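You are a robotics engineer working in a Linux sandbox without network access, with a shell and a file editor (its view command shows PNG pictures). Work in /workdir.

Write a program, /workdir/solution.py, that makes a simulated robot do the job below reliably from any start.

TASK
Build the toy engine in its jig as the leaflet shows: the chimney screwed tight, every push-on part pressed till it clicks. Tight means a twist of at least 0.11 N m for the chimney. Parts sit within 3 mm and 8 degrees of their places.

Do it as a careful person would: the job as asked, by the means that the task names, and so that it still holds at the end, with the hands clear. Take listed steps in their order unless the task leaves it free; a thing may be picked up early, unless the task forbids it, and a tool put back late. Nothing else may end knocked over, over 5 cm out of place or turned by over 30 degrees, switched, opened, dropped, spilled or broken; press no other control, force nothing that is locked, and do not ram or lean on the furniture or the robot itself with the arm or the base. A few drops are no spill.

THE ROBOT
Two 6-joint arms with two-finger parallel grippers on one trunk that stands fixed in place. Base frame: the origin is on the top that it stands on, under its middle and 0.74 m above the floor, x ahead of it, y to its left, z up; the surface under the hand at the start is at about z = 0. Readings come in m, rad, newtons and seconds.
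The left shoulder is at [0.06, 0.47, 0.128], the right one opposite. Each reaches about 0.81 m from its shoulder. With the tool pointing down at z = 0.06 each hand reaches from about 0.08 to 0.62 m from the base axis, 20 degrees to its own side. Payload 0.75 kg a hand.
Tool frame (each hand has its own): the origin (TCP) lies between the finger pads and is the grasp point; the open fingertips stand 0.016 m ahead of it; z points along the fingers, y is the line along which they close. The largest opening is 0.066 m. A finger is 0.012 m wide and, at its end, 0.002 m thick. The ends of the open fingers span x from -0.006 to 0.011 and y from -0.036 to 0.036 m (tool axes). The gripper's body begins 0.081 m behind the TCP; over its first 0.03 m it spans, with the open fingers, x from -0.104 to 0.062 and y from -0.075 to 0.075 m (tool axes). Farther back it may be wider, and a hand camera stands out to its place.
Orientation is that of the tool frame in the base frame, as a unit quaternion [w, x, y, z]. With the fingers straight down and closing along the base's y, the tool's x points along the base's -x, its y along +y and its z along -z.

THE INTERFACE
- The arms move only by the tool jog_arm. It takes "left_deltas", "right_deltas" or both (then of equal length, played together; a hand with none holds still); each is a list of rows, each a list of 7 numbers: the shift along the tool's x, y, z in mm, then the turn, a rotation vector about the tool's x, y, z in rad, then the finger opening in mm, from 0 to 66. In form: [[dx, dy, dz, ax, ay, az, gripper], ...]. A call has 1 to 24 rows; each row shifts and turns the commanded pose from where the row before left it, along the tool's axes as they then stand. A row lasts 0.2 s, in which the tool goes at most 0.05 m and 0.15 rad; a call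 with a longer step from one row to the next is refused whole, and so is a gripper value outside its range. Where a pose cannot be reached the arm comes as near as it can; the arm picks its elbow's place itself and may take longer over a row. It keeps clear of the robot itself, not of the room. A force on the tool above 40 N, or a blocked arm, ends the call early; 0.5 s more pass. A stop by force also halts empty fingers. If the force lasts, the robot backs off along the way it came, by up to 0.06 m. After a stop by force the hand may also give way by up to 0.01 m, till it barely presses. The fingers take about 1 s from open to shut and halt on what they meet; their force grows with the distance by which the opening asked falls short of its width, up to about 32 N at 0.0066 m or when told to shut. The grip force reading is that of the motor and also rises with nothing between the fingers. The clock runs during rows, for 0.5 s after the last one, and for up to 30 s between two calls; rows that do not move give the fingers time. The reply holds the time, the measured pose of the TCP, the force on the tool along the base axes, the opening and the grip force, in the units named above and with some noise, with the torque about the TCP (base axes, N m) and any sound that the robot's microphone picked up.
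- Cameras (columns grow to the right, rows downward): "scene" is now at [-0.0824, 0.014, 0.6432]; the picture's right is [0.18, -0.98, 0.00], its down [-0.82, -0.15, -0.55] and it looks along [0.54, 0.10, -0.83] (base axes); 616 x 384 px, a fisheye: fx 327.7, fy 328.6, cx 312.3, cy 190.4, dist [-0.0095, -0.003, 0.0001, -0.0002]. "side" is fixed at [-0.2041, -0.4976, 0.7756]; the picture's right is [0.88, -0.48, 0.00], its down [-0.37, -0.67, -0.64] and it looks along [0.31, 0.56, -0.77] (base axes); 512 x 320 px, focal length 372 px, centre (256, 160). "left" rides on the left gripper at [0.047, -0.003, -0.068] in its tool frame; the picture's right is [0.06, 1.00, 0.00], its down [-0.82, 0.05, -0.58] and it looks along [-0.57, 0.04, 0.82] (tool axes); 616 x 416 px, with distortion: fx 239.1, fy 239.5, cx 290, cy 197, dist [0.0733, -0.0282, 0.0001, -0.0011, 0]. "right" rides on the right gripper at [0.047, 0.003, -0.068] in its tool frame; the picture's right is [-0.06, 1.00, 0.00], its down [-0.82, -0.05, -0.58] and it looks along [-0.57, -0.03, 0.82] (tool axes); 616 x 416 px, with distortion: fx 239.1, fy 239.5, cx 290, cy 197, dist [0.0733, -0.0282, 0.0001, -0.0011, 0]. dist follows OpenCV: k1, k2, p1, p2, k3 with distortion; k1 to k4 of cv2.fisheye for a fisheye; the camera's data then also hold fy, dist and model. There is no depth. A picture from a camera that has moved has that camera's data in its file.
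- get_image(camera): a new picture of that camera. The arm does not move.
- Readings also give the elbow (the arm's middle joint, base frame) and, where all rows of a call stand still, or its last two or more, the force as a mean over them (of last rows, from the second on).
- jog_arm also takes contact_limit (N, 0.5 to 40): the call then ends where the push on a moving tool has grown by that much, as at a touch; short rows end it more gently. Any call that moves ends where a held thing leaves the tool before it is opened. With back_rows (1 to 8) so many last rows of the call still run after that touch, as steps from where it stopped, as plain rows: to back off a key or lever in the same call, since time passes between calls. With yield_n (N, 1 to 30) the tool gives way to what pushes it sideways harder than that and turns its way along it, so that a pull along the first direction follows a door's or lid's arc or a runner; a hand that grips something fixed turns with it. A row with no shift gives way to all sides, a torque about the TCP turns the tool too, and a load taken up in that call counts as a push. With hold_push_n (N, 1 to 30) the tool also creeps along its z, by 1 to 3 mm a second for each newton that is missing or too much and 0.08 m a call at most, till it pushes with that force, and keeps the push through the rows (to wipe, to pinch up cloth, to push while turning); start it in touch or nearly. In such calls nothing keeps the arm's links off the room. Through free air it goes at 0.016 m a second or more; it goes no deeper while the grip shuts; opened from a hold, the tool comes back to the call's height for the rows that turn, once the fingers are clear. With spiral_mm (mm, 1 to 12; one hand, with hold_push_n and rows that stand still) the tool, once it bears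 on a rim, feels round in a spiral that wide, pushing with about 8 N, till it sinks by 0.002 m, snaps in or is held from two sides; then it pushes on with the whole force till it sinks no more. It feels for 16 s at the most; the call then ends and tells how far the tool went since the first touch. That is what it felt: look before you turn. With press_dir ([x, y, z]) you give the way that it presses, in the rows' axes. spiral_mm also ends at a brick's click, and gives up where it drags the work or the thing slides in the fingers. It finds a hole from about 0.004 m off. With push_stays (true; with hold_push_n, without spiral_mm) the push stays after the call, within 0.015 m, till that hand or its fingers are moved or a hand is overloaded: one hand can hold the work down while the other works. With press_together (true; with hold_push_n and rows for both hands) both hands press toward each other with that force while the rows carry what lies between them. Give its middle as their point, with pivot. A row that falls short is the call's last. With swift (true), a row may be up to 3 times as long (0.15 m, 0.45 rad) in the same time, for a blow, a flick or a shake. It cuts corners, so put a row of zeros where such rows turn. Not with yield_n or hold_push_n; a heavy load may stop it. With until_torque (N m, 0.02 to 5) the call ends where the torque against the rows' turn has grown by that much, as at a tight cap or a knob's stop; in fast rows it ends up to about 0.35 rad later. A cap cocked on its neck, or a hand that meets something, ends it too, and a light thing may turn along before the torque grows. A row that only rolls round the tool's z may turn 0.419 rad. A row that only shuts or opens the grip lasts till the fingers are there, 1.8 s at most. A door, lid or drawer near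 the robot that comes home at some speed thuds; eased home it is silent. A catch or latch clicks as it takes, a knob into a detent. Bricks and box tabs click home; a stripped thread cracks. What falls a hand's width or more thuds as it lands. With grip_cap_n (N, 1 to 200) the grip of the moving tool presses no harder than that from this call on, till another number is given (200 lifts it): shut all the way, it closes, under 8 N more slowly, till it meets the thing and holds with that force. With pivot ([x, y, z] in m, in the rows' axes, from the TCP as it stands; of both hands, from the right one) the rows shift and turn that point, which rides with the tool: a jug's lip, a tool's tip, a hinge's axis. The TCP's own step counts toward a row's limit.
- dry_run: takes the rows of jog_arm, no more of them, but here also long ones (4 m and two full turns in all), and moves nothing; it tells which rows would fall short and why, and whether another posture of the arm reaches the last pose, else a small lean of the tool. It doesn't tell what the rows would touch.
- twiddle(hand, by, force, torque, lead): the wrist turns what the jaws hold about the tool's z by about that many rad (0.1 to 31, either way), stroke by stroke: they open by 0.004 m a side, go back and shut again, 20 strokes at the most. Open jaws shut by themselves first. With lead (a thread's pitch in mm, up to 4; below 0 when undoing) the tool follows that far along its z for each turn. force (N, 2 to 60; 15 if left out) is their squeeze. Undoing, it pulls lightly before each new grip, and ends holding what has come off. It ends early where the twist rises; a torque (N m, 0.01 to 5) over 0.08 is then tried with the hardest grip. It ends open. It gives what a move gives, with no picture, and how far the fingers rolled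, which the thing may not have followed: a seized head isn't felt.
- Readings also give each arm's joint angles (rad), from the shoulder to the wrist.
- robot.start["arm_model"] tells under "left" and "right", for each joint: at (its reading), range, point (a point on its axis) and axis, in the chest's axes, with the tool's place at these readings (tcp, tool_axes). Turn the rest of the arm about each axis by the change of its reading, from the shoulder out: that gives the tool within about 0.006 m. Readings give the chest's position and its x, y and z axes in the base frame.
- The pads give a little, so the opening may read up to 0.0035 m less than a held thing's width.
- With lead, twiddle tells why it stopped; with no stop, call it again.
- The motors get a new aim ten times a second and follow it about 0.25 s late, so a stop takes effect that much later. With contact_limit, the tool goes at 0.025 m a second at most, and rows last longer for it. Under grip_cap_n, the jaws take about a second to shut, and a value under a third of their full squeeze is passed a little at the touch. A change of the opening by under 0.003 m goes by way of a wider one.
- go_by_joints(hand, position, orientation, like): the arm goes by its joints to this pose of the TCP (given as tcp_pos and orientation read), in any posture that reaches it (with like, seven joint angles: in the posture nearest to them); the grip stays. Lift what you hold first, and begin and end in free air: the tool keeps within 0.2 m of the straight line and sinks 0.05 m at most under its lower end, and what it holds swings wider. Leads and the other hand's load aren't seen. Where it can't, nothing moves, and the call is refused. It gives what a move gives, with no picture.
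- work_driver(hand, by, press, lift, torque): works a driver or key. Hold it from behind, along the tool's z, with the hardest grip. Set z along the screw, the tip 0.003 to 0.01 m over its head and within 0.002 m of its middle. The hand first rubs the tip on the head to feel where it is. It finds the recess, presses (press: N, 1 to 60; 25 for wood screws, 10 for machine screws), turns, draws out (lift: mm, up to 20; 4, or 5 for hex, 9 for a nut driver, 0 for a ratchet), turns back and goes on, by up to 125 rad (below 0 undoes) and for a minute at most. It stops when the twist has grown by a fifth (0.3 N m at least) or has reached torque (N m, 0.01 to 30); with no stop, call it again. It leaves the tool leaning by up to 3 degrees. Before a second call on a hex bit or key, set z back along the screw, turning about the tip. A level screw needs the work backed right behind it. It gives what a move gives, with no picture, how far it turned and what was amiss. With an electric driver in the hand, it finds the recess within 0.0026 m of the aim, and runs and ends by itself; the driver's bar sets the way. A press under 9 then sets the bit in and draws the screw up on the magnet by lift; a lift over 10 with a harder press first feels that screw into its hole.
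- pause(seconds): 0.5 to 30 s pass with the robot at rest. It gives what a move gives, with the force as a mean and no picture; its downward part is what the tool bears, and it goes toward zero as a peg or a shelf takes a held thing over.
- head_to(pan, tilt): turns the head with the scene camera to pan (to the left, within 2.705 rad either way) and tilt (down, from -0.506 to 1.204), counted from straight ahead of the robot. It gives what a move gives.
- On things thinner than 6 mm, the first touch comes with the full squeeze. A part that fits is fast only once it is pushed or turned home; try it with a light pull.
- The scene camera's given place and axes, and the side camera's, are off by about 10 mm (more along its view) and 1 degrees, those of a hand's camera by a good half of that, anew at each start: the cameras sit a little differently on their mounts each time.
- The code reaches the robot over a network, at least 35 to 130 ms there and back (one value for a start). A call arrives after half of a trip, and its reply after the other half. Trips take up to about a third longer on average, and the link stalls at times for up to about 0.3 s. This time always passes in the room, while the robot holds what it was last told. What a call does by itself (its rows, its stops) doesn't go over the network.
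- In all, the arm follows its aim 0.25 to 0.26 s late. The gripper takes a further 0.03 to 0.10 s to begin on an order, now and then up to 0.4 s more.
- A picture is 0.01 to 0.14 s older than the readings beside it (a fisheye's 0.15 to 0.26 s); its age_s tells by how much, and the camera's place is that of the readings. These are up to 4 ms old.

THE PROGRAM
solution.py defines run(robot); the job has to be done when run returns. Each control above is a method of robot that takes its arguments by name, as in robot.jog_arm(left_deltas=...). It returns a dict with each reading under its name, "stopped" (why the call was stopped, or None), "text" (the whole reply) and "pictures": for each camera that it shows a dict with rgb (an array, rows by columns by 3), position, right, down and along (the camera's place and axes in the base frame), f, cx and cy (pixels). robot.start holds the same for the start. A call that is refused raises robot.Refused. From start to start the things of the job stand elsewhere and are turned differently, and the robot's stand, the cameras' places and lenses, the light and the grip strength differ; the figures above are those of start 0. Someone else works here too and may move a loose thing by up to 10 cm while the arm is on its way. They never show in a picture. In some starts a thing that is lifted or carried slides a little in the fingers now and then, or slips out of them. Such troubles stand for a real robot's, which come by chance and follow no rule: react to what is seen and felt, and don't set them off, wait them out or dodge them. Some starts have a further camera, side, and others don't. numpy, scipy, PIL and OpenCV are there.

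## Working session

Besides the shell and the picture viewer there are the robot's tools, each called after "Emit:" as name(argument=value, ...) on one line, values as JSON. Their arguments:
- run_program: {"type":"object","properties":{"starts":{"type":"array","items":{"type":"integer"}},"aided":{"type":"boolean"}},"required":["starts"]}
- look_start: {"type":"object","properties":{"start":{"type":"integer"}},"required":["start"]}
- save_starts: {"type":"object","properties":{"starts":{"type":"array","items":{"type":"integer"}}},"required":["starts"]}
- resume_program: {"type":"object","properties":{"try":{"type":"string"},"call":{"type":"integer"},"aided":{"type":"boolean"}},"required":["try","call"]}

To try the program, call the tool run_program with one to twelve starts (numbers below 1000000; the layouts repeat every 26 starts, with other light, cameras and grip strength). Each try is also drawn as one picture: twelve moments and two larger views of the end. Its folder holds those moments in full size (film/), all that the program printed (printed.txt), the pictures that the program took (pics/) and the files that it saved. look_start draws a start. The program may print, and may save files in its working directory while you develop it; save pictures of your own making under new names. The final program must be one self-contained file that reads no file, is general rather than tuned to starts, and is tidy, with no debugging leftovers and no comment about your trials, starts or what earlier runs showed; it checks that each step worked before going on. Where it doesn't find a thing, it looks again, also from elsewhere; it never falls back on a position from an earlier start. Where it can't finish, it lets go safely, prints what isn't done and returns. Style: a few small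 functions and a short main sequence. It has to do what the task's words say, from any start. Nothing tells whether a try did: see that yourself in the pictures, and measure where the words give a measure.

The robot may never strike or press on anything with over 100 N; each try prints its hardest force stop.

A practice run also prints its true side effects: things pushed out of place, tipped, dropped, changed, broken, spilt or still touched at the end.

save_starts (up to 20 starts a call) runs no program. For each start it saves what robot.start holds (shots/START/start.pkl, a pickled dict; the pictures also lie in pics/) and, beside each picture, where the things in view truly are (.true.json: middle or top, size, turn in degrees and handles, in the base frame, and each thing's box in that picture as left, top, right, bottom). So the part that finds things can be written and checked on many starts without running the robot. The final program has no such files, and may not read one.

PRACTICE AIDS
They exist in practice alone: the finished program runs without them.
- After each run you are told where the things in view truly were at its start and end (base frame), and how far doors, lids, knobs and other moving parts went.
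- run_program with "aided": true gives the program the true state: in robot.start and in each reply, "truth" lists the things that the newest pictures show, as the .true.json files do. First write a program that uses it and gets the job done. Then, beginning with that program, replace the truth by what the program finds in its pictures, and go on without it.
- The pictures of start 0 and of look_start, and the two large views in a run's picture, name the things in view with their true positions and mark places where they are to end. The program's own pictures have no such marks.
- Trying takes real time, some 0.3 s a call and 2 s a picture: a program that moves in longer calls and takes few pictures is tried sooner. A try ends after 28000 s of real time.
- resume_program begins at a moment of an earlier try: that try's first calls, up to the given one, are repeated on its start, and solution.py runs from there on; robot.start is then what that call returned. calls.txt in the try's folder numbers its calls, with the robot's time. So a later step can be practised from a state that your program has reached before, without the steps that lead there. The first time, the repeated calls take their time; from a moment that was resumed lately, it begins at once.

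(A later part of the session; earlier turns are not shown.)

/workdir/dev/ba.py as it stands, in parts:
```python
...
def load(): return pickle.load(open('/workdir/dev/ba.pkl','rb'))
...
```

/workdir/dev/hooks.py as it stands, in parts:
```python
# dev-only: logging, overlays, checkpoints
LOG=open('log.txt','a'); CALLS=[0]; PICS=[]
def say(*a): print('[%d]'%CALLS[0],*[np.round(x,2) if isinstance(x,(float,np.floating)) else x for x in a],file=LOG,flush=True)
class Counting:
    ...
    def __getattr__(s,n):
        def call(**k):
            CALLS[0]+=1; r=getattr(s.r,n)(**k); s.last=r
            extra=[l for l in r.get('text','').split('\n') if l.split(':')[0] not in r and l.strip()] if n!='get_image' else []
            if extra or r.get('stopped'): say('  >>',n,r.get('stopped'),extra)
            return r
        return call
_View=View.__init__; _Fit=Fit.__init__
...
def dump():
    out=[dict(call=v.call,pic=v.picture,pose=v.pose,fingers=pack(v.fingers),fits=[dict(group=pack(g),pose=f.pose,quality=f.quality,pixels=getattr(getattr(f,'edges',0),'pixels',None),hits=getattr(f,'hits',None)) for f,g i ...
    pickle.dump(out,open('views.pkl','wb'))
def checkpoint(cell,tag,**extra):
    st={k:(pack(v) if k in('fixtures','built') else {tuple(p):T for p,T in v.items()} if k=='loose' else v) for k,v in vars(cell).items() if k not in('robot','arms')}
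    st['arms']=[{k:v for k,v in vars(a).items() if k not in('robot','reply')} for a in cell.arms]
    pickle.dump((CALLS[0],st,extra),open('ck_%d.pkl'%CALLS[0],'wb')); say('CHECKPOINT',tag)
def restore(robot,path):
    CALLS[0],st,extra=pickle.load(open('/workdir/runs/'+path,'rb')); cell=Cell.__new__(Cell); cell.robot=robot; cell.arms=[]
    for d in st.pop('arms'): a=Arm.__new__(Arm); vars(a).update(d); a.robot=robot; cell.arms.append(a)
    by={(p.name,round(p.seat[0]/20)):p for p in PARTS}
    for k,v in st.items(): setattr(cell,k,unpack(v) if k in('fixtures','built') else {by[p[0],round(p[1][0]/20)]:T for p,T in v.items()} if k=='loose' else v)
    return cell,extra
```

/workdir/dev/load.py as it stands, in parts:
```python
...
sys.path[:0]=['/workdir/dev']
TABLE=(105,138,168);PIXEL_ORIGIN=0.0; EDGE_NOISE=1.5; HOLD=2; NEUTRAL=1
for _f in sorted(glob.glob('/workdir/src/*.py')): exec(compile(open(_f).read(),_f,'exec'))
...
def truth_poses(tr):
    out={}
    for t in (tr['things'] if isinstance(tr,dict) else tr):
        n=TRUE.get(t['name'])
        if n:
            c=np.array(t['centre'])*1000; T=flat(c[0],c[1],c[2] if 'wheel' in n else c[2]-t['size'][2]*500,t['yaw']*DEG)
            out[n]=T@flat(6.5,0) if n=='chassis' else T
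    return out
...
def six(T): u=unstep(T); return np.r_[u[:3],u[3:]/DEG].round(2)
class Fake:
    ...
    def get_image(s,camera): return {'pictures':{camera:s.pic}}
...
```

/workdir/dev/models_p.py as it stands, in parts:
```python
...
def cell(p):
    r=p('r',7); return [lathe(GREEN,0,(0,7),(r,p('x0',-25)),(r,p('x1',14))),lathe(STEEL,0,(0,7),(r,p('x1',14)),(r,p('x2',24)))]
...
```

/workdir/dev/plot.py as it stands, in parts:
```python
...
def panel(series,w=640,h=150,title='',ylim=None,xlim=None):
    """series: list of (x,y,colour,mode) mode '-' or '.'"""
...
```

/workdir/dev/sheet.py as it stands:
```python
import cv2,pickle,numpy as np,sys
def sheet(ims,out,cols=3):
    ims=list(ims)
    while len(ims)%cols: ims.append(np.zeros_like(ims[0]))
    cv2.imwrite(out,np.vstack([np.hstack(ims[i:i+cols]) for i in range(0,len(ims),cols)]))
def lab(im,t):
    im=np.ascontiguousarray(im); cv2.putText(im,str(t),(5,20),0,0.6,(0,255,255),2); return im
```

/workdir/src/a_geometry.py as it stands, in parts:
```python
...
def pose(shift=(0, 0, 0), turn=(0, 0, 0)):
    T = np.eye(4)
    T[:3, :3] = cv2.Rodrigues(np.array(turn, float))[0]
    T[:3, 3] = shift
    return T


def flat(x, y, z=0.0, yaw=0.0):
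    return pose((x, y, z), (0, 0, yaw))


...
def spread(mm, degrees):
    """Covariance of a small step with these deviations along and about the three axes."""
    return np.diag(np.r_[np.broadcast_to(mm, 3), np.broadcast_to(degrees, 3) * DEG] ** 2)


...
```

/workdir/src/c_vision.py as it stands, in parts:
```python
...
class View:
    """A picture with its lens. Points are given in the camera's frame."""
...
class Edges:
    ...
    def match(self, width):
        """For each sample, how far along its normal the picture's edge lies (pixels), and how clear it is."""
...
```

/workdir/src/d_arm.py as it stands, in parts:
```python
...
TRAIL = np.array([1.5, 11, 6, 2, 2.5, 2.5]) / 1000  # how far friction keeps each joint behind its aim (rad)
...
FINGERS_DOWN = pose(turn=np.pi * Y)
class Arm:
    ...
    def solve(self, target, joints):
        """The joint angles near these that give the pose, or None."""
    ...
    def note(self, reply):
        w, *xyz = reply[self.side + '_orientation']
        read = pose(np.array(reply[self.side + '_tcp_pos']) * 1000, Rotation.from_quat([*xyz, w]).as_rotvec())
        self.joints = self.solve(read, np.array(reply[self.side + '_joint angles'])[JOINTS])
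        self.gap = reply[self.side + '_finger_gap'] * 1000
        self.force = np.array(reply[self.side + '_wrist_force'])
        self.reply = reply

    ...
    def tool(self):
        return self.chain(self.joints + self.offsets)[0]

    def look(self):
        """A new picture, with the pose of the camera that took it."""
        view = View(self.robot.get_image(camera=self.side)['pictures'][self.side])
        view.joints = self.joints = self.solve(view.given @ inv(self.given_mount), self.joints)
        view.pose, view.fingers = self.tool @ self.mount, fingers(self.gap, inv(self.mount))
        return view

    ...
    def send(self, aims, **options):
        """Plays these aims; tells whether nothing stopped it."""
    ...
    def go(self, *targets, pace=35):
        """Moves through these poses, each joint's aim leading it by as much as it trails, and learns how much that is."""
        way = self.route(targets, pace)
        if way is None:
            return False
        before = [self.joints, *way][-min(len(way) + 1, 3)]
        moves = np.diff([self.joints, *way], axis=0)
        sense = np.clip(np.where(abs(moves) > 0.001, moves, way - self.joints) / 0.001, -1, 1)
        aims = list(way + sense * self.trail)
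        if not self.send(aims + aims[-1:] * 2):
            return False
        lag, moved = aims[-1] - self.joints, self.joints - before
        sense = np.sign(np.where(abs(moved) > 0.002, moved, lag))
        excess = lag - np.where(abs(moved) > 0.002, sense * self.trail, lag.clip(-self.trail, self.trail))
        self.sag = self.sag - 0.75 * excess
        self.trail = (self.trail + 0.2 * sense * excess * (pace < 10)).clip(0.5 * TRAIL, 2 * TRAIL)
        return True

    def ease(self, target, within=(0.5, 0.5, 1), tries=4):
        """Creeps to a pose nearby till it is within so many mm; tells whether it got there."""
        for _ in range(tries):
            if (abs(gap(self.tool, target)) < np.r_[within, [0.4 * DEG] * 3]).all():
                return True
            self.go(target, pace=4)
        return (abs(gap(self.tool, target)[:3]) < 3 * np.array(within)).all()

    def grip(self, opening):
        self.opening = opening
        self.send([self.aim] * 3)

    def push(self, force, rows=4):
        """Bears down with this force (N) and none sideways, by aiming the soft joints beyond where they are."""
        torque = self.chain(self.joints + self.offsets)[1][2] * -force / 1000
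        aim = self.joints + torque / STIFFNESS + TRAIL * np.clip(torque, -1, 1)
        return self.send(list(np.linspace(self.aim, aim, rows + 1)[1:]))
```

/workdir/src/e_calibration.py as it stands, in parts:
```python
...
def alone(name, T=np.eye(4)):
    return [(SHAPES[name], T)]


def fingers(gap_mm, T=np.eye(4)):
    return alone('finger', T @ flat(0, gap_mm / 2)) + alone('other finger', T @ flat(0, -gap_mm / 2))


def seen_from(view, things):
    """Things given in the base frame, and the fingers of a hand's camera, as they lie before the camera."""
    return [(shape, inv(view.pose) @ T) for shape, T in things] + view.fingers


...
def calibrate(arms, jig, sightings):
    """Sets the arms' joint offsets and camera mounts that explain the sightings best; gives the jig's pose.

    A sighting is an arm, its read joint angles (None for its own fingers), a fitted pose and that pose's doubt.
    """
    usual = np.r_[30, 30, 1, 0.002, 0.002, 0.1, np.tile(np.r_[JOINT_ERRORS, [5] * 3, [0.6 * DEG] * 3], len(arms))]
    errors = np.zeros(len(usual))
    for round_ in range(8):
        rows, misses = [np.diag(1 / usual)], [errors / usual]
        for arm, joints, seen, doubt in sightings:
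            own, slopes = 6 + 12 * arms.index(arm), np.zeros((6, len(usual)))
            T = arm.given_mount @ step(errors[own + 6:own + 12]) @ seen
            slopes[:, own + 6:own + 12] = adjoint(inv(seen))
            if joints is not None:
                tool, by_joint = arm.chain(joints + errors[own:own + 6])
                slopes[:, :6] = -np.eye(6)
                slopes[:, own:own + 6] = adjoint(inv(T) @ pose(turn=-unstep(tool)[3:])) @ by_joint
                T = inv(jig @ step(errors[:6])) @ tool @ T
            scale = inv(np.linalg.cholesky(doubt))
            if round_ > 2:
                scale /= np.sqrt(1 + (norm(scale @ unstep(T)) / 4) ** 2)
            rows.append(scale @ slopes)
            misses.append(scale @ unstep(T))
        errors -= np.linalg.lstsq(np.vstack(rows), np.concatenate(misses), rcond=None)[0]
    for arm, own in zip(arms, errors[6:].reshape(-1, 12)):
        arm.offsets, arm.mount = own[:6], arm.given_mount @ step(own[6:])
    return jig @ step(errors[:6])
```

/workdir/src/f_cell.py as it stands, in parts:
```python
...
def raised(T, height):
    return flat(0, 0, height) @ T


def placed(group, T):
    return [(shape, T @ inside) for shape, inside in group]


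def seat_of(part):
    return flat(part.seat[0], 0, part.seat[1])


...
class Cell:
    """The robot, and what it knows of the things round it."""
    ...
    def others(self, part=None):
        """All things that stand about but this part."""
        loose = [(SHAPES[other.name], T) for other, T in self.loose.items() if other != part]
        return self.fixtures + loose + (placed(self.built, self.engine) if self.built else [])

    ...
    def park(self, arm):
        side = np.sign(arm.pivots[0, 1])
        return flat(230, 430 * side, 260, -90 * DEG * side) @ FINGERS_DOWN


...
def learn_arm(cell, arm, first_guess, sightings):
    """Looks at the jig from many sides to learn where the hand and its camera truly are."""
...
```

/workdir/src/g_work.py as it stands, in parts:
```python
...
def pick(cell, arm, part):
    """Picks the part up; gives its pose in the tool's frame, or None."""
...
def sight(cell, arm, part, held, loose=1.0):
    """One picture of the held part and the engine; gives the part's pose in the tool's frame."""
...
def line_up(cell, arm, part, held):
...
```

View /workdir/pics/t.png

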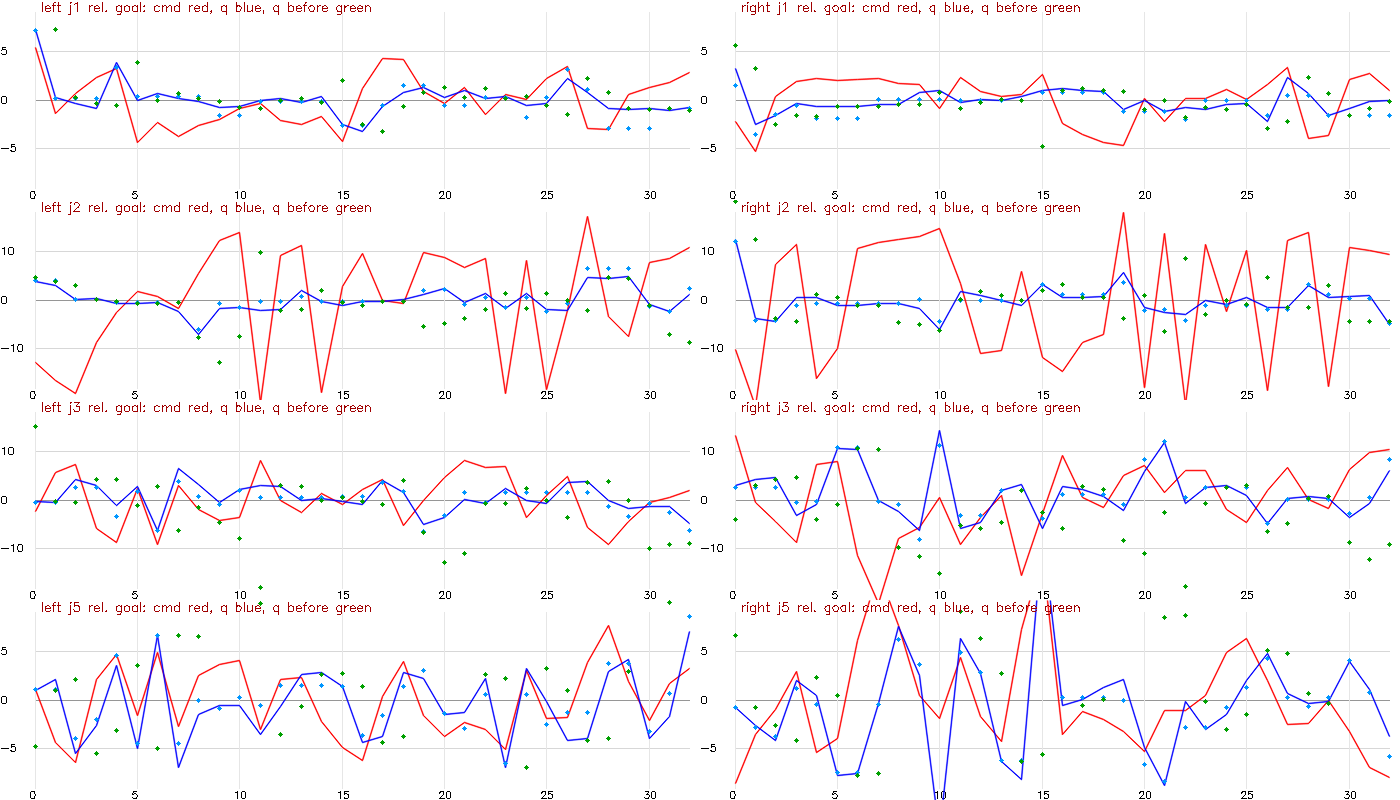

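```bash
cd /workdir; cat > solution.py <<'E'
exec(open('/workdir/dev/load.py').read()); exec(open('/workdir/dev/hooks.py').read())
def run(robot):
    robot=Counting(robot); cell=Cell(robot); L=[]
    for a in cell.arms: a.go(flat(230,a.tool[1,3],290)@FINGERS_DOWN,cell.park(a))
    a=cell.arms[0]; T=flat(165,20,80,-90*DEG)@FINGERS_DOWN; a.go(raised(T,50),T); a.send([a.joints]*8); home=a.aim
    for j,st in((4,2),(1,5),(2,3),(3,2),(0,1.5)):
        for k in (1,2,3,4,5,6,5,4,3,2,1,0,-1,-2,-3,-4,-5,-6,-5,-4,-3,-2,-1,0):
            aim=home+np.eye(6)[j]*k*st/1000; a.send([aim]*3); L.append(dict(aim=aim-home,q=a.joints-home,rd=np.array(a.reply[a.side+'_joint angles'])[JOINTS]-home,f=a.reply['left_mean force'],t=a.reply['left_torque']))
    pickle.dump(L,open('log.pkl','wb'))
E
cat > dev/id6.py <<'E'
exec(open('/workdir/dev/load.py').read())
from plot import panel
L=pickle.load(open(glob.glob('runs/%s_*/log.pkl'%sys.argv[1])[0],'rb')); t=np.arange(len(L)); f=lambda k:np.array([e[k] for e in L])
sheet([panel([(t,f('aim')[:,j]*1e3,(0,0,255),'-'),(t,f('q')[:,j]*1e3,(255,0,0),'-'),(t,f('rd')[:,j]*1e3,(0,160,0),'.')],1200,170,'j%d aim red, solved blue, read green'%(j+1)) for j in range(5)]+[panel([(t,f('f')[:,j],c,'-') for j,c in enumerate([(0,0,255),(0,160,0),(255,0,0)])],1200,170,'F xyz')],'pics/t.png',1)
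E
```

```text
(no output)
```

Emit:
run_program(starts=[0], aided=true)

```text
start 0: the program ran to its end; ended at 156 s after 124 calls; force stops 0; side effects: none; picture: runs/017_start0/film.png
truly, at the start (base frame, m): engine chassis middle [0.041, 0.218, 0.012], turned -92.0 degrees; geared wheelset middle [0.14, 0.26, 0.026], turned -90.0 degrees; plain wheelset middle [0.14, 0.312, 0.026], turned -90.0 degrees; plain wheelset middle [0.14, 0.208, 0.026], turned -90.0 degrees; engine motor middle [0.243, 0.106, 0.008], turned -106.0 degrees; ballast weight middle [0.251, 0.272, 0.011], turned -56.0 degrees; green boiler middle [0.116, -0.173, 0.025], turned -94.0 degrees; green cell middle [0.153, 0.377, 0.007], turned -119.0 degrees; red footplate middle [0.033, -0.177, 0.035], turned -93.0 degrees; chimney middle [0.247, -0.082, 0.015], turned -101.0 degrees; yellow dome middle [0.275, -0.217, 0.009], turned -60.0 degrees; headlamp middle [0.171, -0.298, 0.009], turned -109.0 degrees; blue cab middle [0.084, -0.314, 0.022], turned -106.0 degrees; cab roof middle [0.297, -0.164, 0.007], turned -91.0 degrees; coal bunker middle [0.376, -0.173, 0.012], turned -68.0 degrees; engine leaflet middle [0.413, 0.096, 0.133], turned -89.0 degrees
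truly, at the end (base frame, m): engine chassis middle [0.041, 0.218, 0.012], turned -92.0 degrees; geared wheelset middle [0.14, 0.26, 0.026], turned -90.0 degrees; plain wheelset middle [0.14, 0.312, 0.026], turned -90.0 degrees; plain wheelset middle [0.14, 0.208, 0.026], turned -90.0 degrees; engine motor middle [0.243, 0.106, 0.008], turned -106.0 degrees; ballast weight middle [0.251, 0.272, 0.011], turned -56.0 degrees; green boiler middle [0.116, -0.173, 0.025], turned -94.0 degrees; green cell middle [0.153, 0.377, 0.007], turned -119.0 degrees; red footplate middle [0.033, -0.177, 0.035], turned -93.0 degrees; chimney middle [0.247, -0.082, 0.015], turned -101.0 degrees; yellow dome middle [0.275, -0.217, 0.009], turned -60.0 degrees; headlamp middle [0.171, -0.298, 0.009], turned -109.0 degrees; blue cab middle [0.084, -0.314, 0.022], turned -106.0 degrees; cab roof middle [0.297, -0.164, 0.007], turned -91.0 degrees; coal bunker middle [0.376, -0.173, 0.012], turned -68.0 degrees; engine leaflet middle [0.413, 0.096, 0.133], turned -89.0 degrees
```

```bash
cd /workdir; python dev/id6.py 017
```

```text
(no output)
```

View /workdir/pics/t.png

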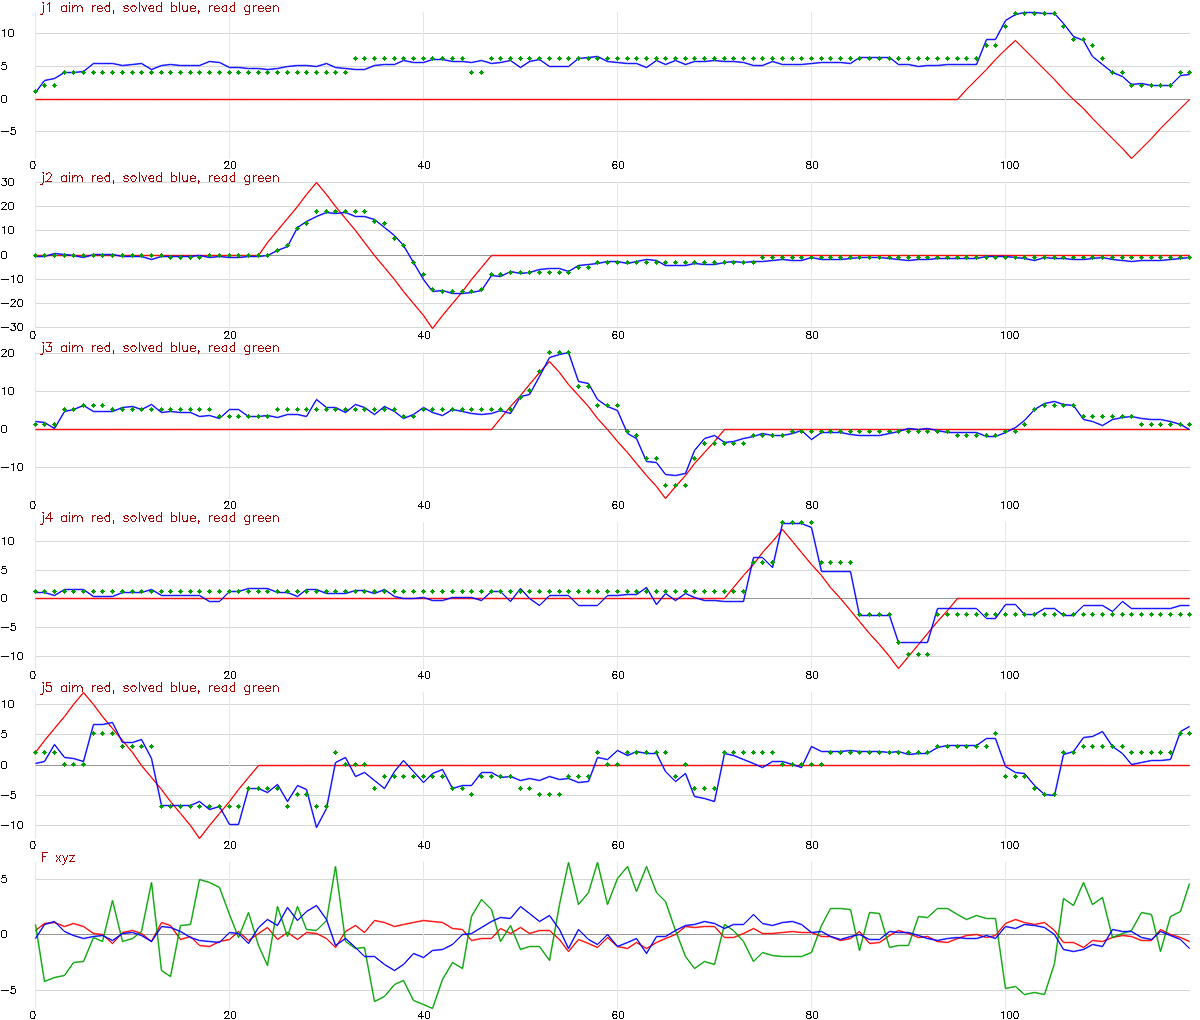

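```bash
cd /workdir
python - <<'E'
s=open('src/d_arm.py').read()
s=s.replace("self.sag = self.sag - 0.75 * excess\n        self.trail = (self.trail + 0.2 * sense * excess * (pace < 10)).clip(0.5 * TRAIL, 2 * TRAIL)","self.sag = self.sag - 0.6 * excess\n        self.trail = (self.trail + 0.1 * sense * excess * (pace < 10)).clip(0.5 * TRAIL, 1.6 * TRAIL)")
s=s.replace("within=(0.5, 0.5, 1), tries=4","within=(0.5, 0.6, 1.5), tries=5").replace("[0.4 * DEG] * 3","[0.6 * DEG] * 3")
s=s.replace("TRAIL * np.clip(torque, -1, 1)","self.trail * np.clip(torque, -1, 1)").replace("return self.send(list(np.linspace(self.aim, aim, rows + 1)[1:]))","return self.send([*np.linspace(self.aim, aim, rows + 1)[1:], aim, aim])")
open('src/d_arm.py','w').write(s)
E
sed -i 's/; HOLD=2; NEUTRAL=1//' dev/load.py
cat > dev/steps.py <<'E'
def boot(robot):
    cell=Cell(robot)
    for a in cell.arms: a.go(flat(230,a.tool[1,3],290)@FINGERS_DOWN,cell.park(a))
    robot.head_to(pan=0,tilt=1.2); r=robot.get_image(camera='scene'); View(r['pictures']['scene']); T={**truth_poses(robot.start['truth']),**truth_poses(r['truth'])}
    cell.jig=first=flat(165,20,0,-90*DEG); S=[]
    for a in cell.arms[::-1]:
        say(learn_arm(cell,a,first,S),six(cell.jig),a.offsets/DEG,six(inv(a.given_mount)@a.mount))
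        if a.side=='right': a.go(raised(a.tool,60),cell.park(a))
    cell.engine=raised(cell.jig,BED); cell.fixtures+=alone('jig',cell.jig)+alone('rack',flat(140,260,0,-90*DEG))+alone('leaflet',T['leaflet'])
    for p in PARTS: cell.loose[p]=T[p.name] if 'wheel' not in p.name else flat(140,{-40:260,4:312,48:208}[p.seat[0]],26,-90*DEG)
    checkpoint(cell,'calibrated'); return cell
def trial(cell,a,p,forces=(4,8,12,16,20,25)):
    held=pick(cell,a,p); held=line_up(cell,a,p,held); checkpoint(cell,'lined '+p.name,held=held)
    press(cell,a,p,held,forces)
def press(cell,a,p,held,forces):
    off=lambda: six(inv(cell.engine@seat_of(p))@a.tool@held)
    for h in np.arange(p.entry-2,-1,-9): a.go(cell.engine@raised(seat_of(p),h)@inv(held),pace=3); say('down',h,off(),a.force)
    for F in forces:
        ok=a.push(F); say('push',F,off(),a.reply.get(a.side+'_mean force'))
        if not ok: break
    a.send([a.joints]*3); held=sight(cell,a,p,held); say('relaxed',off(),a.force); a.grip(min(66,p.width+10)); a.go(raised(a.tool,50),pace=12)
    v=a.look(); base=cell.built or alone('jig',flat(0,0,-BED)); E=Fit(v,base,inv(v.pose)@cell.engine,spread(1,.5),seen_from(v,cell.others()[:-len(cell.built) or None]+alone(p.name,cell.engine@seat_of(p))))
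    f=Fit(v,alone(p.name),E.pose@seat_of(p),spread((1,1,2),1),seen_from(v,cell.fixtures)+placed(base,E.pose)); say('SEAT',p.name,f.quality,six(inv(E.pose)@f.pose),p.seat)
    cell.built+=alone(p.name,seat_of(p)); checkpoint(cell,p.name)
E
cat > solution.py <<'E'
for f in ('load','hooks','steps'): exec(open('/workdir/dev/%s.py'%f).read())
def run(robot):
    robot=Counting(robot)
    try: main(robot)
    finally: dump()
def main(robot):
    cell=boot(robot)
    for p in PARTS[:2]: trial(cell,cell.arms[0],p)
E
```

```text
(no output)
```

Emit:
run_program(starts=[0], aided=true)

```text
start 0: the program ran to its end; ended at 168 s after 115 calls; force stops 0; side effects: none; picture: runs/018_start0/film.png
truly, at the start (base frame, m): engine chassis middle [0.041, 0.218, 0.012], turned -92.0 degrees; geared wheelset middle [0.14, 0.26, 0.026], turned -90.0 degrees; plain wheelset middle [0.14, 0.312, 0.026], turned -90.0 degrees; plain wheelset middle [0.14, 0.208, 0.026], turned -90.0 degrees; engine motor middle [0.243, 0.106, 0.008], turned -106.0 degrees; ballast weight middle [0.251, 0.272, 0.011], turned -56.0 degrees; green boiler middle [0.116, -0.173, 0.025], turned -94.0 degrees; green cell middle [0.153, 0.377, 0.007], turned -119.0 degrees; red footplate middle [0.033, -0.177, 0.035], turned -93.0 degrees; chimney middle [0.247, -0.082, 0.015], turned -101.0 degrees; yellow dome middle [0.275, -0.217, 0.009], turned -60.0 degrees; headlamp middle [0.171, -0.298, 0.009], turned -109.0 degrees; blue cab middle [0.084, -0.314, 0.022], turned -106.0 degrees; cab roof middle [0.297, -0.164, 0.007], turned -91.0 degrees; coal bunker middle [0.376, -0.173, 0.012], turned -68.0 degrees; engine leaflet middle [0.413, 0.096, 0.133], turned -89.0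 degrees
truly, at the end (base frame, m): engine chassis middle [0.165, 0.026, 0.034], turned -90.0 degrees; geared wheelset middle [0.164, 0.059, 0.03], turned -90.0 degrees; plain wheelset middle [0.14, 0.312, 0.026], turned -90.0 degrees; plain wheelset middle [0.14, 0.208, 0.026], turned -90.0 degrees; engine motor middle [0.243, 0.106, 0.008], turned -106.0 degrees; ballast weight middle [0.251, 0.272, 0.011], turned -56.0 degrees; green boiler middle [0.116, -0.173, 0.025], turned -94.0 degrees; green cell middle [0.153, 0.377, 0.007], turned -119.0 degrees; red footplate middle [0.033, -0.177, 0.035], turned -93.0 degrees; chimney middle [0.247, -0.082, 0.015], turned -101.0 degrees; yellow dome middle [0.275, -0.217, 0.009], turned -60.0 degrees; headlamp middle [0.171, -0.298, 0.009], turned -109.0 degrees; blue cab middle [0.084, -0.314, 0.022], turned -106.0 degrees; cab roof middle [0.297, -0.164, 0.007], turned -91.0 degrees; coal bunker middle [0.376, -0.173, 0.012], turned -68.0 degrees; engine leaflet middle [0.413, 0.096, 0.133], turned -89.0 degrees
```

```bash
cd /workdir; cat runs/018_start0/log.txt | sed 's/  */ /g' | cut -c1-250
```

```text
[20] True [157.09 22.27 0.22 -0.02 -0.06 -89.78] [-0.05 -0.27 -0.13 1.41 1.61 -1.61] [ 7.05 -0.58 11.46 0.01 0.11 -0.45]
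[37] True [162.6 18.65 0.3 0.01 -0.07 -90.1 ] [-1.42 -0.86 0.66 3.71 0.55 1.27] [-3.09 5.34 -2.56 -0.08 -0.28 0.06]
[37] CHECKPOINT calibrated
[46] gripped 39.5 [ 0.13 0.03 0.44 -0.09 -0.05 -0.22] [-0.63 -0.2 1.24 -0.04 -0.34 -0.13]
[48] sight chassis held 0.61 [-0.18 -0.05 0.16 -0.02 0.01 -0.02] engine 0.87 [ 0.39 0.63 0.44 0.05 0.03 -0.04]
[48] miss [ 2.54 -1.62 -8.65 0.27 0.25 0.15]
[54] sight chassis held 0.59 [ 0.02 -0. 0.03 -0.03 0.04 0.01] engine 0.81 [-0.06 0.01 -0.05 -0. 0.04 -0.01]
[54] miss [-0.63 -2.31 0.9 0.06 -0.03 0.16]
[56] sight chassis held 0.59 [ 0.02 -0. 0.01 -0.02 0.02 0. ] engine 0.83 [-0.13 0.08 -0.09 0.02 0.06 -0. ]
[56] miss [-0.04 -1.06 0.09 0.14 0.03 0.17]
[58] sight chassis held 0.59 [-0.02 -0.01 0.02 -0.04 0.01 0. ] engine 0.85 [ 0.09 0.13 0.15 0.02 -0.01 -0. ]
[58] miss [-1.17 -0.69 -0.23 0.11 -0.23 -0.27]
[63] CHECKPOINT lined chassis
[64] down 8 [ 0.52 0.74 10.21 0.15 -0.28 0.17] [-0.9 -1.2 2.6]
[65] push 4 [-1.27 0.51 4.95 0.16 0.37 0.03] [0.53, -2.91, 2.12]
[66] push 8 [-1.51 0.45 0.58 0.18 0.54 0.07] [1.07, -4.58, 7.67]
[67] push 12 [-1.47 0.43 0.49 0.1 0.46 0.07] [-0.31, 0.76, 15.75]
[68] push 16 [-1.47 0.43 0.49 0.1 0.46 0.07] [0.3, 0.4, 21.81]
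[69] push 20 [-1.47 0.43 0.49 0.1 0.46 0.07] [0.49, -0.04, 24.61]
[70] push 25 [-1.53 0.41 0.4 0.02 0.37 0.07] [0.56, -2.69, 30.36]
[72] sight chassis held 0.54 [ 0.09 0. 0.03 -0.03 -0.05 0.03] engine 0.80 [ 0.08 -0.06 0.09 -0.01 0.01 0.01]
[72] relaxed [-0.58 -0.57 0.43 0.04 0.16 0.12] [ 0.6 -2.8 1.9]
[75] SEAT chassis 0.54 [-0.13 -0.23 0.08 -0.07 -0.13 -0.03] (0, 0)
[75] CHECKPOINT chassis
[84] gripped 55.4 [-0.41 -0.36 -0.71 0.17 0.11 0.25] [-1.55 -0.16 0.18 0.19 -0.16 0.17]
[86] sight geared wheelset held 0.72 [-0.13 -0.01 0.02 -0.15 -0.02 0.02] engine 0.60 [-0.2 -0.48 0.28 -0.04 -0.03 -0.02]
[86] miss [ 1.43 1.06 -7.98 -0.04 -0.09 0.03]
[91] sight geared wheelset held 0.72 [ 0. 0.01 -0. -0.08 0. -0.02] engine 0.61 [ 0.05 -0.35 -0.24 -0.07 0.03 0. ]
[91] miss [-0.29 -1.03 0.34 -0.12 -0.11 -0.08]
[93] sight geared wheelset held 0.72 [-0. 0. 0.01 -0.04 0. -0. ] engine 0.58 [ 0.1 0.25 0.02 0.03 -0. 0.03]
[93] miss [-0.35 -1.32 -0.69 0.06 -0.14 -0.09]
[99] sight geared wheelset held 0.72 [-0. 0. 0.01 -0.02 0. -0.01] engine 0.60 [-0.04 -0.01 -0.05 0. 0.03 -0.02]
[99] miss [-0.6 -1.14 0.12 0.02 -0.12 -0.09]
[100] CHECKPOINT lined geared wheelset
[101] down 29 [ 1.67 0.44 32.24 0.4 -0.58 0.21] [ 0.2 -0.8 2. ]
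[102] down 20 [-0.14 -0.71 19.14 -0.12 -0.01 0.14] [0. 2.6 1.5]
[103] down 11 [ 0.39 -0.45 12.18 -0.09 -0.01 -0.28] [-0.1 -0.7 1.4]
[104] down 2 [-0.17 0.35 2.46 -0.21 0.15 -0.11] [0. 0. 2.9]
[105] push 4 [-0.57 0.51 0.34 -0.11 0.08 -0.09] [0.18, 0.31, 5.48]
[106] push 8 [-0.58 0.53 0.22 -0.03 0. -0.08] [0.4, -2.32, 15.98]
[107] push 12 [-0.49 0.5 0.16 0.14 -0.31 0.01] [0.39, -1.43, 18.04]
[108] push 16 [-0.51 0.54 0.12 0.31 -0.47 0.11] [0.6, -2.41, 23.64]
[109] push 20 [-0.48 0.54 0.13 0.23 -0.55 0.11] [0.01, -1.53, 29.68]
[110] push 25 [-0.39 0.62 -0.13 0.4 -0.87 0.13] [0.75, -5.55, 35.21]
[112] sight geared wheelset held 0.66 [ 0.12 0.04 0.04 -0.03 -0.01 0.06] engine 0.56 [ 0.41 -0.21 0.33 0.03 -0.07 -0.03]
[112] relaxed [ 0.41 -0.4 -0.17 0.46 -1.05 0.17] [0.1 0.9 4.8]
[115] SEAT geared wheelset 0.79 [-39.63 -0.34 7.51 0.06 -0.01 -0.13] (-40, 8)
[115] CHECKPOINT geared wheelset
```

```bash
cd /workdir; python - <<'E'
exec(open('/workdir/dev/load.py').read())
for s in (0,1,2,5):
  d=pickle.load(open('/workdir/shots/%d/start.pkl'%s,'rb'))
  for h in('left','right'):
    a=Arm(Fake(d),h); print(s,h,d['arm_model'][h]['tcp'],d[h+'_tcp_pos'],six(inv(a.rest_tool)@a.tool),a.given_mount[:3,3],(inv(a.tool)@View(d['pictures'][h]).given)[:3,3])
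print(d['pictures']['left']['position'],d['pictures']['left']['right'],list(d.keys()))
L=pickle.load(open('runs/010_start4/log.pkl','rb')); print(L[3].keys(), L[3]['read'].keys())
E
grep -il "click" runs/018_start0/*.txt; sed -n 100,112p runs/018_start0/calls.txt
```

```text
0 left [0.3483, 0.0556, 0.1108] [0.3484, 0.0554, 0.2387] [ 0.01 -0.13  0.1   0.02  0.01  0.07] [ 47.87  -2.46 -68.88] [ 47.88  -2.42 -68.96]
0 right [0.2812, -0.2146, 0.1781] [0.2812, -0.2147, 0.3061] [ 0.06 -0.04  0.    0.03 -0.01 -0.02] [ 46.9    2.65 -67.95] [ 46.83   2.67 -67.96]
1 left [0.3273, 0.1295, 0.0916] [0.3272, 0.1296, 0.2195] [ 0.03  0.27  0.   -0.   -0.02  0.08] [ 47.92  -3.36 -68.74] [ 47.86  -3.69 -68.76]
1 right [0.3655, -0.2007, 0.0918] [0.3653, -0.2008, 0.2197] [ 0.06  0.07 -0.   -0.03 -0.02 -0.05] [ 46.55   3.1  -67.96] [ 46.47   3.1  -67.97]
2 left [0.4301, 0.3132, 0.0914] [0.4303, 0.313, 0.2195] [-0.24 -0.21 -0.11  0.02 -0.02  0.03] [ 47.24  -2.4  -68.45] [ 47.45  -2.24 -68.36]
2 right [0.3471, -0.0621, 0.09] [0.347, -0.0621, 0.218] [-0.01 -0.03  0.   -0.01  0.    0.02] [ 46.75   2.3  -67.88] [ 46.77   2.33 -67.87]
5 left [0.3251, 0.1362, 0.0911] [0.325, 0.1363, 0.2189] [0.23 0.26 0.01 0.05 0.01 0.04] [ 46.69  -3.29 -68.99] [ 46.47  -3.65 -68.99]
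5 right [0.3254, -0.1366, 0.1174] [0.3253, -0.1366, 0.2454] [ 0.17  0.16 -0.2   0.03 -0.01 -0.03] [ 47.48   3.64 -68.16] [ 47.29   3.47 -67.96]
[0.28 0.13 0.29] [-0.05  1.    0.01] ['stopped', 'text', 'clock', 'left_tcp_pos', 'left_orientation', 'left_wrist_force', 'left_torque', 'left_finger_gap', 'left_gripper_force', 'left_joint angles', 'left_elbow', 'right_tcp_pos', 'right_orientation', 'right_wrist_force', 'right_torque', 'right_finger_gap', 'right_gripper_force', 'right_joint angles', 'right_elbow', 'chest position', 'chest axes', 'head pan, tilt', 'pictures', 'arm_model']
100 145.4 s jog_arm
101 146.8 s jog_arm
102 148.7 s jog_arm
103 150.3 s jog_arm
104 152.1 s jog_arm
105 153.9 s jog_arm
106 155.7 s jog_arm
107 157.5 s jog_arm
108 159.3 s jog_arm
109 161.1 s jog_arm
110 162.8 s jog_arm
111 164.0 s jog_arm
112 164.1 s get_imageTraceback (most recent call last):
  File "<stdin>", line 7, in <module>
KeyError: 3
```

```bash
cd /workdir; python - <<'E'
exec(open('/workdir/dev/load.py').read())
np.set_printoptions(precision=5)
d=pickle.load(open('/workdir/shots/5/start.pkl','rb')); print(d['pictures']['left']['position'],d['pictures']['left']['right'])
L=pickle.load(open('runs/010_start4/log.pkl','rb')); print(type(L),list(L)[:5] if isinstance(L,dict) else '')
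d=L['start']; LL=[v for k,v in L.items() if isinstance(v,list)][0]; print(LL[3].keys(),list(LL[3]['read'].keys()))
for h in('left','right'):
  a=Arm(Fake(d),h); print(h,a.given_mount[:3,3])
  for e in LL:
    if e.get('hand')==h: a.note(e['read']); v=View(e['pic']); print(e['pic']['position'],six(inv(a.given_mount)@inv(a.tool)@v.given))
E
```

```text
[0.2792 0.1321 0.2883] [-0.0534  0.9985  0.0116]
<class 'dict'> ['L', 'start']
dict_keys(['hand', 'tag', 'pic', 'truth', 'read']) ['stopped', 'text', 'clock', 'left_tcp_pos', 'left_orientation', 'left_wrist_force', 'left_torque', 'left_finger_gap', 'left_gripper_force', 'left_joint angles', 'left_elbow', 'right_tcp_pos', 'right_orientation', 'right_wrist_force', 'right_torque', 'right_finger_gap', 'right_gripper_force', 'right_joint angles', 'right_elbow', "left joints allow a turn about the tool's z of", 'chest position', 'chest axes', 'head pan, tilt']
left [ 45.98175  -2.40031 -68.48355]
[0.3056 0.3192 0.2684] [ 0.5  -0.62 -0.52 -0.16 -0.12 -0.04]
[0.097  0.326  0.2718] [ 0.45 -1.22 -0.89 -0.12 -0.02  0.03]
[0.1683 0.0812 0.264 ] [ 0.82 -0.97 -0.95 -0.05 -0.16  0.05]
[0.1084 0.1024 0.1902] [ 0.47 -0.72 -0.44 -0.14 -0.1  -0.13]
[0.223  0.0994 0.1878] [ 0.74 -1.15 -1.41 -0.2  -0.12 -0.  ]
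[0.1647 0.2213 0.184 ] [ 1.   -0.51 -1.   -0.13 -0.05 -0.06]
[0.1647 0.2214 0.1839] [ 1.   -0.51 -1.   -0.13 -0.04 -0.06]
[0.2355 0.0715 0.1929] [ 0.28 -1.35 -1.2  -0.17 -0.08  0.01]
[0.1166 0.07   0.2035] [ 0.83 -1.29 -0.79 -0.19 -0.07 -0.11]
[0.1681 0.0633 0.1682] [ 1.13 -1.1  -0.95 -0.21 -0.08 -0.07]
right [ 47.19662   2.55332 -67.75014]
[ 0.3053 -0.3151  0.2698] [ 0.59  0.36 -0.04 -0.03  0.1   0.05]
[ 0.0953 -0.3244  0.2754] [ 0.72  0.08 -0.36 -0.01  0.08  0.06]
[ 0.1659 -0.0413  0.2613] [ 0.64 -0.01 -0.5  -0.01  0.16  0.13]
[ 0.2237 -0.0609  0.1885] [ 0.8   0.01 -0.04 -0.07  0.07  0.07]
[ 0.1065 -0.0595  0.189 ] [ 0.81 -0.36 -0.61 -0.05  0.03  0.08]
[ 0.1644 -0.1771  0.1833] [ 0.84 -0.1  -0.74  0.03  0.08  0.1 ]
[ 0.1644 -0.1773  0.1832] [ 0.66 -0.33 -0.8  -0.05  0.13  0.17]
[ 0.2315 -0.0288  0.1948] [ 0.35 -0.04 -0.06 -0.01  0.07  0.19]
[ 0.1114 -0.0311  0.2011] [ 0.94 -0.01 -0.06 -0.02  0.06  0.07]
[ 0.1679 -0.0195  0.1724] [ 0.39 -0.2  -0.32 -0.13  0.15  0.08]
```

```bash
cd /workdir; cat dev/cal1.py | head -40; python - <<'E'
import pickle
L=pickle.load(open('/workdir/runs/006_start0/log.pkl','rb')); print(type(L)); 
E
grep -n "get_image" runs/010_start4/solution.py dev/base0.py
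```

```text
exec(open('/workdir/dev/load.py').read())
for s in (12,15):
    D=pickle.load(open('/workdir/runs/010_start%d/log.pkl'%s,'rb')); R=Fake(D['start']); A={h:Arm(R,h) for h in('left','right')}
    t=time.time(); v=View(D['L'][0]['pic']); jig=spot(v,alone('jig'),np.array([150,0]),400)[0][1]
    if abs(wrap(yaw_of(jig)+90*DEG))>1.5: jig=jig@flat(0,0,0,np.pi)
    jig0=jig;ims=[];S=[];Q=[];V=[]
    for h,a in A.items():
        n=0
        for e in D['L']:
            if e['hand']!=h or e['tag']!='jig': continue
            v=replay(a,e); V.append((a,e))
            guess=jig
            if n==0:
                guess=spot(v,alone('jig'),jig[:3,3],70)[0][1]
                if abs(wrap(yaw_of(guess)-yaw_of(jig)))>1.5: guess=guess@flat(0,0,0,np.pi)
                doubt=spread([8,8,12],[3,3,4])
            else: doubt=tool_doubt(v,jig,5,2 if n<3 else 1)
            f=Fit(v,alone('jig'),inv(v.pose)@guess,doubt,v.fingers); Q.append(round(float(f.quality),2))
            if f.quality>.4:
                n+=1;S.append((a,v.joints,f.pose,f.doubt*2+tool_doubt(v,jig,.7,.15))); jig=calibrate(list(A.values()),jig0,S)
    print(s,'%.1fs'%(time.time()-t),Q,six(jig))
    for h,a in A.items(): print('  ',h,a.offsets/DEG,six(inv(a.given_mount)@a.mount))
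    for a,e in V:
        v=replay(a,e); f=Fit(v,fingers(a.gap),inv(a.mount),tool_doubt(v,a.tool,2,.3)); 
        ims.append(overlay(v,[f.edges],2,(130,490,110,330),.5))
        if s==12: print('    fing',a.side,a.gap,'%.2f'%f.quality,six(a.mount@f.pose),np.sqrt(np.diag(f.doubt))[:3])
        S.append((a,None,f.pose,f.doubt*4+spread(.3,.1)))
    jig=calibrate(list(A.values()),jig0,S); print('   jig',six(jig))
    for h,a in A.items(): print('  ',h,a.offsets/DEG,six(inv(a.given_mount)@a.mount))
    print('   res',np.std([six(inv(jig)@a.chain(j+a.offsets)[0]@a.mount@p) for a,j,p,d in S if j is not None],axis=0))
sheet([ims[i] for i in (0,2,3,8,13,14)],'/workdir/pics/t.png',2)
<class 'list'>
runs/010_start4/solution.py:10:        r=robot.get_image(camera=h); L.append(dict(hand=h,tag=tag,pic=r['pictures'][h],truth=r.get('truth'),read={k:v for k,v in A['left' if h=='scene' else h].reply.items() if k not in('pictures','truth')}))
dev/base0.py:39:        r=s.robot.get_image(camera=s.h)
```

```bash
cd /workdir; python - <<'E'
s=open('src/d_arm.py').read()
s=s.replace("""        view = View(self.robot.get_image(camera=self.side)['pictures'][self.side])
        view.joints = self.joints = self.solve(view.given @ inv(self.given_mount), self.joints)
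        view.pose, view.fingers = self.tool @ self.mount, fingers(self.gap, inv(self.mount))
""","""        reply = self.robot.get_image(camera=self.side)
        if self.side + '_tcp_pos' in reply:
            self.note(reply)
        view = View(reply['pictures'][self.side])
        view.joints, view.pose, view.fingers = self.joints, self.tool @ self.mount, fingers(self.gap, inv(self.mount))
""")
open('src/d_arm.py','w').write(s)
s=open('dev/hooks.py').read()
a=s.index("            extra=[l for");b=s.index("            if extra or")
s=s[:a]+"""            extra=[l for l in r.get('text','').split('\\n') if l.strip() and not re.match(r"(clock|(left|right)_(tcp_pos|orientation|wrist_force|mean force|torque|finger_gap|gripper_force|joint angles|elbow)|chest|head pan|(left|right) joints allow|truth|truly)",l)] if n!='get_image' else []
            if n=='get_image' and not hasattr(Counting,'seen'): Counting.seen=1; say('image keys',list(r),r['text'][:200])
"""+s[b:]
s=s.replace("LOG=open(","import re\nLOG=open(")
open('dev/hooks.py','w').write(s)
E
cat > solution.py <<'E'
for f in ('load','hooks','steps'): exec(open('/workdir/dev/%s.py'%f).read())
def run(robot):
    robot=Counting(robot)
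    try: main(robot)
    finally: dump()
def main(robot):
    cell,x=restore(robot,'018_start0/ck_115.pkl')
    for p in PARTS[2:7]: trial(cell,cell.arms[0],p,(3,6,10,15,20,25))
E
```

```text
(no output)
```

Emit:
resume_program(try="018_start0", call=115, aided=true)

```text
start 0: the program crashed; ended at 314 s after 102 calls; force stops 0; side effects: loco chassis is still touched; loco wheels does not stay where it was left; picture: runs/019_start0/film.png
truly, at the start (base frame, m): engine chassis middle [0.041, 0.218, 0.012], turned -92.0 degrees; geared wheelset middle [0.14, 0.26, 0.026], turned -90.0 degrees; plain wheelset middle [0.14, 0.312, 0.026], turned -90.0 degrees; plain wheelset middle [0.14, 0.208, 0.026], turned -90.0 degrees; engine motor middle [0.243, 0.106, 0.008], turned -106.0 degrees; ballast weight middle [0.251, 0.272, 0.011], turned -56.0 degrees; green boiler middle [0.116, -0.173, 0.025], turned -94.0 degrees; green cell middle [0.153, 0.377, 0.007], turned -119.0 degrees; red footplate middle [0.033, -0.177, 0.035], turned -93.0 degrees; chimney middle [0.247, -0.082, 0.015], turned -101.0 degrees; yellow dome middle [0.275, -0.217, 0.009], turned -60.0 degrees; headlamp middle [0.171, -0.298, 0.009], turned -109.0 degrees; blue cab middle [0.084, -0.314, 0.022], turned -106.0 degrees; cab roof middle [0.297, -0.164, 0.007], turned -91.0 degrees; coal bunker middle [0.376, -0.173, 0.012], turned -68.0 degrees; engine leaflet middle [0.413, 0.096, 0.133], turned -89.0 degrees
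truly, at the end (base frame, m): engine chassis middle [0.288, 0.221, 0.088], turned -56.0 degrees; geared wheelset middle [0.27, 0.249, 0.084], turned -56.0 degrees; plain wheelset middle [0.294, 0.213, 0.084], turned -56.0 degrees; plain wheelset middle [0.318, 0.176, 0.084], turned -56.0 degrees; engine motor middle [0.26, 0.263, 0.092], turned -56.0 degrees; ballast weight middle [0.251, 0.272, 0.011], turned -56.0 degrees; green boiler middle [0.116, -0.173, 0.025], turned -94.0 degrees; green cell middle [0.153, 0.377, 0.007], turned -119.0 degrees; red footplate middle [0.033, -0.177, 0.035], turned -93.0 degrees; chimney middle [0.247, -0.082, 0.015], turned -101.0 degrees; yellow dome middle [0.275, -0.217, 0.009], turned -60.0 degrees; headlamp middle [0.171, -0.298, 0.009], turned -109.0 degrees; blue cab middle [0.084, -0.314, 0.022], turned -106.0 degrees; cab roof middle [0.297, -0.164, 0.007], turned -91.0 degrees; coal bunker middle [0.376, -0.173, 0.012], turned -68.0 degrees; engine leaflet middle [0.413, 0.096, 0.133], turned -89.0 degrees
Traceback (most recent call last):
ValueError: not enough values to unpack (expected 2, got 0)

During handling of the above exception, another exception occurred:

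Traceback (most recent call last):
  File "solution.py", line 4, in run
    try: main(robot)
         ~~~~^^^^^^^
  File "solution.py", line 8, in main
    for p in PARTS[2:7]: trial(cell,cell.arms[0],p,(3,6,10,15,20,25))
                         ~~~~~^^^^^^^^^^^^^^^^^^^^^^^^^^^^^^^^^^^^^^^
  File "<string>", line 13, in trial
  File "/workdir/src/g_work.py", line 49, in line_up
    cell.travel(arm, raised(cell.engine @ seat_of(part), part.entry + 15) @ inv(held), alone(part.name, held))
                                                                            ~~~^^^^^^
  File "/workdir/src/a_geometry.py", line 39, in inv
    return np.linalg.inv(T)
           ~~~~~~~~~~~~~^^^
numpy.linalg.LinAlgError: 0-dimensional array given. Array must be at least two-dimensional
```

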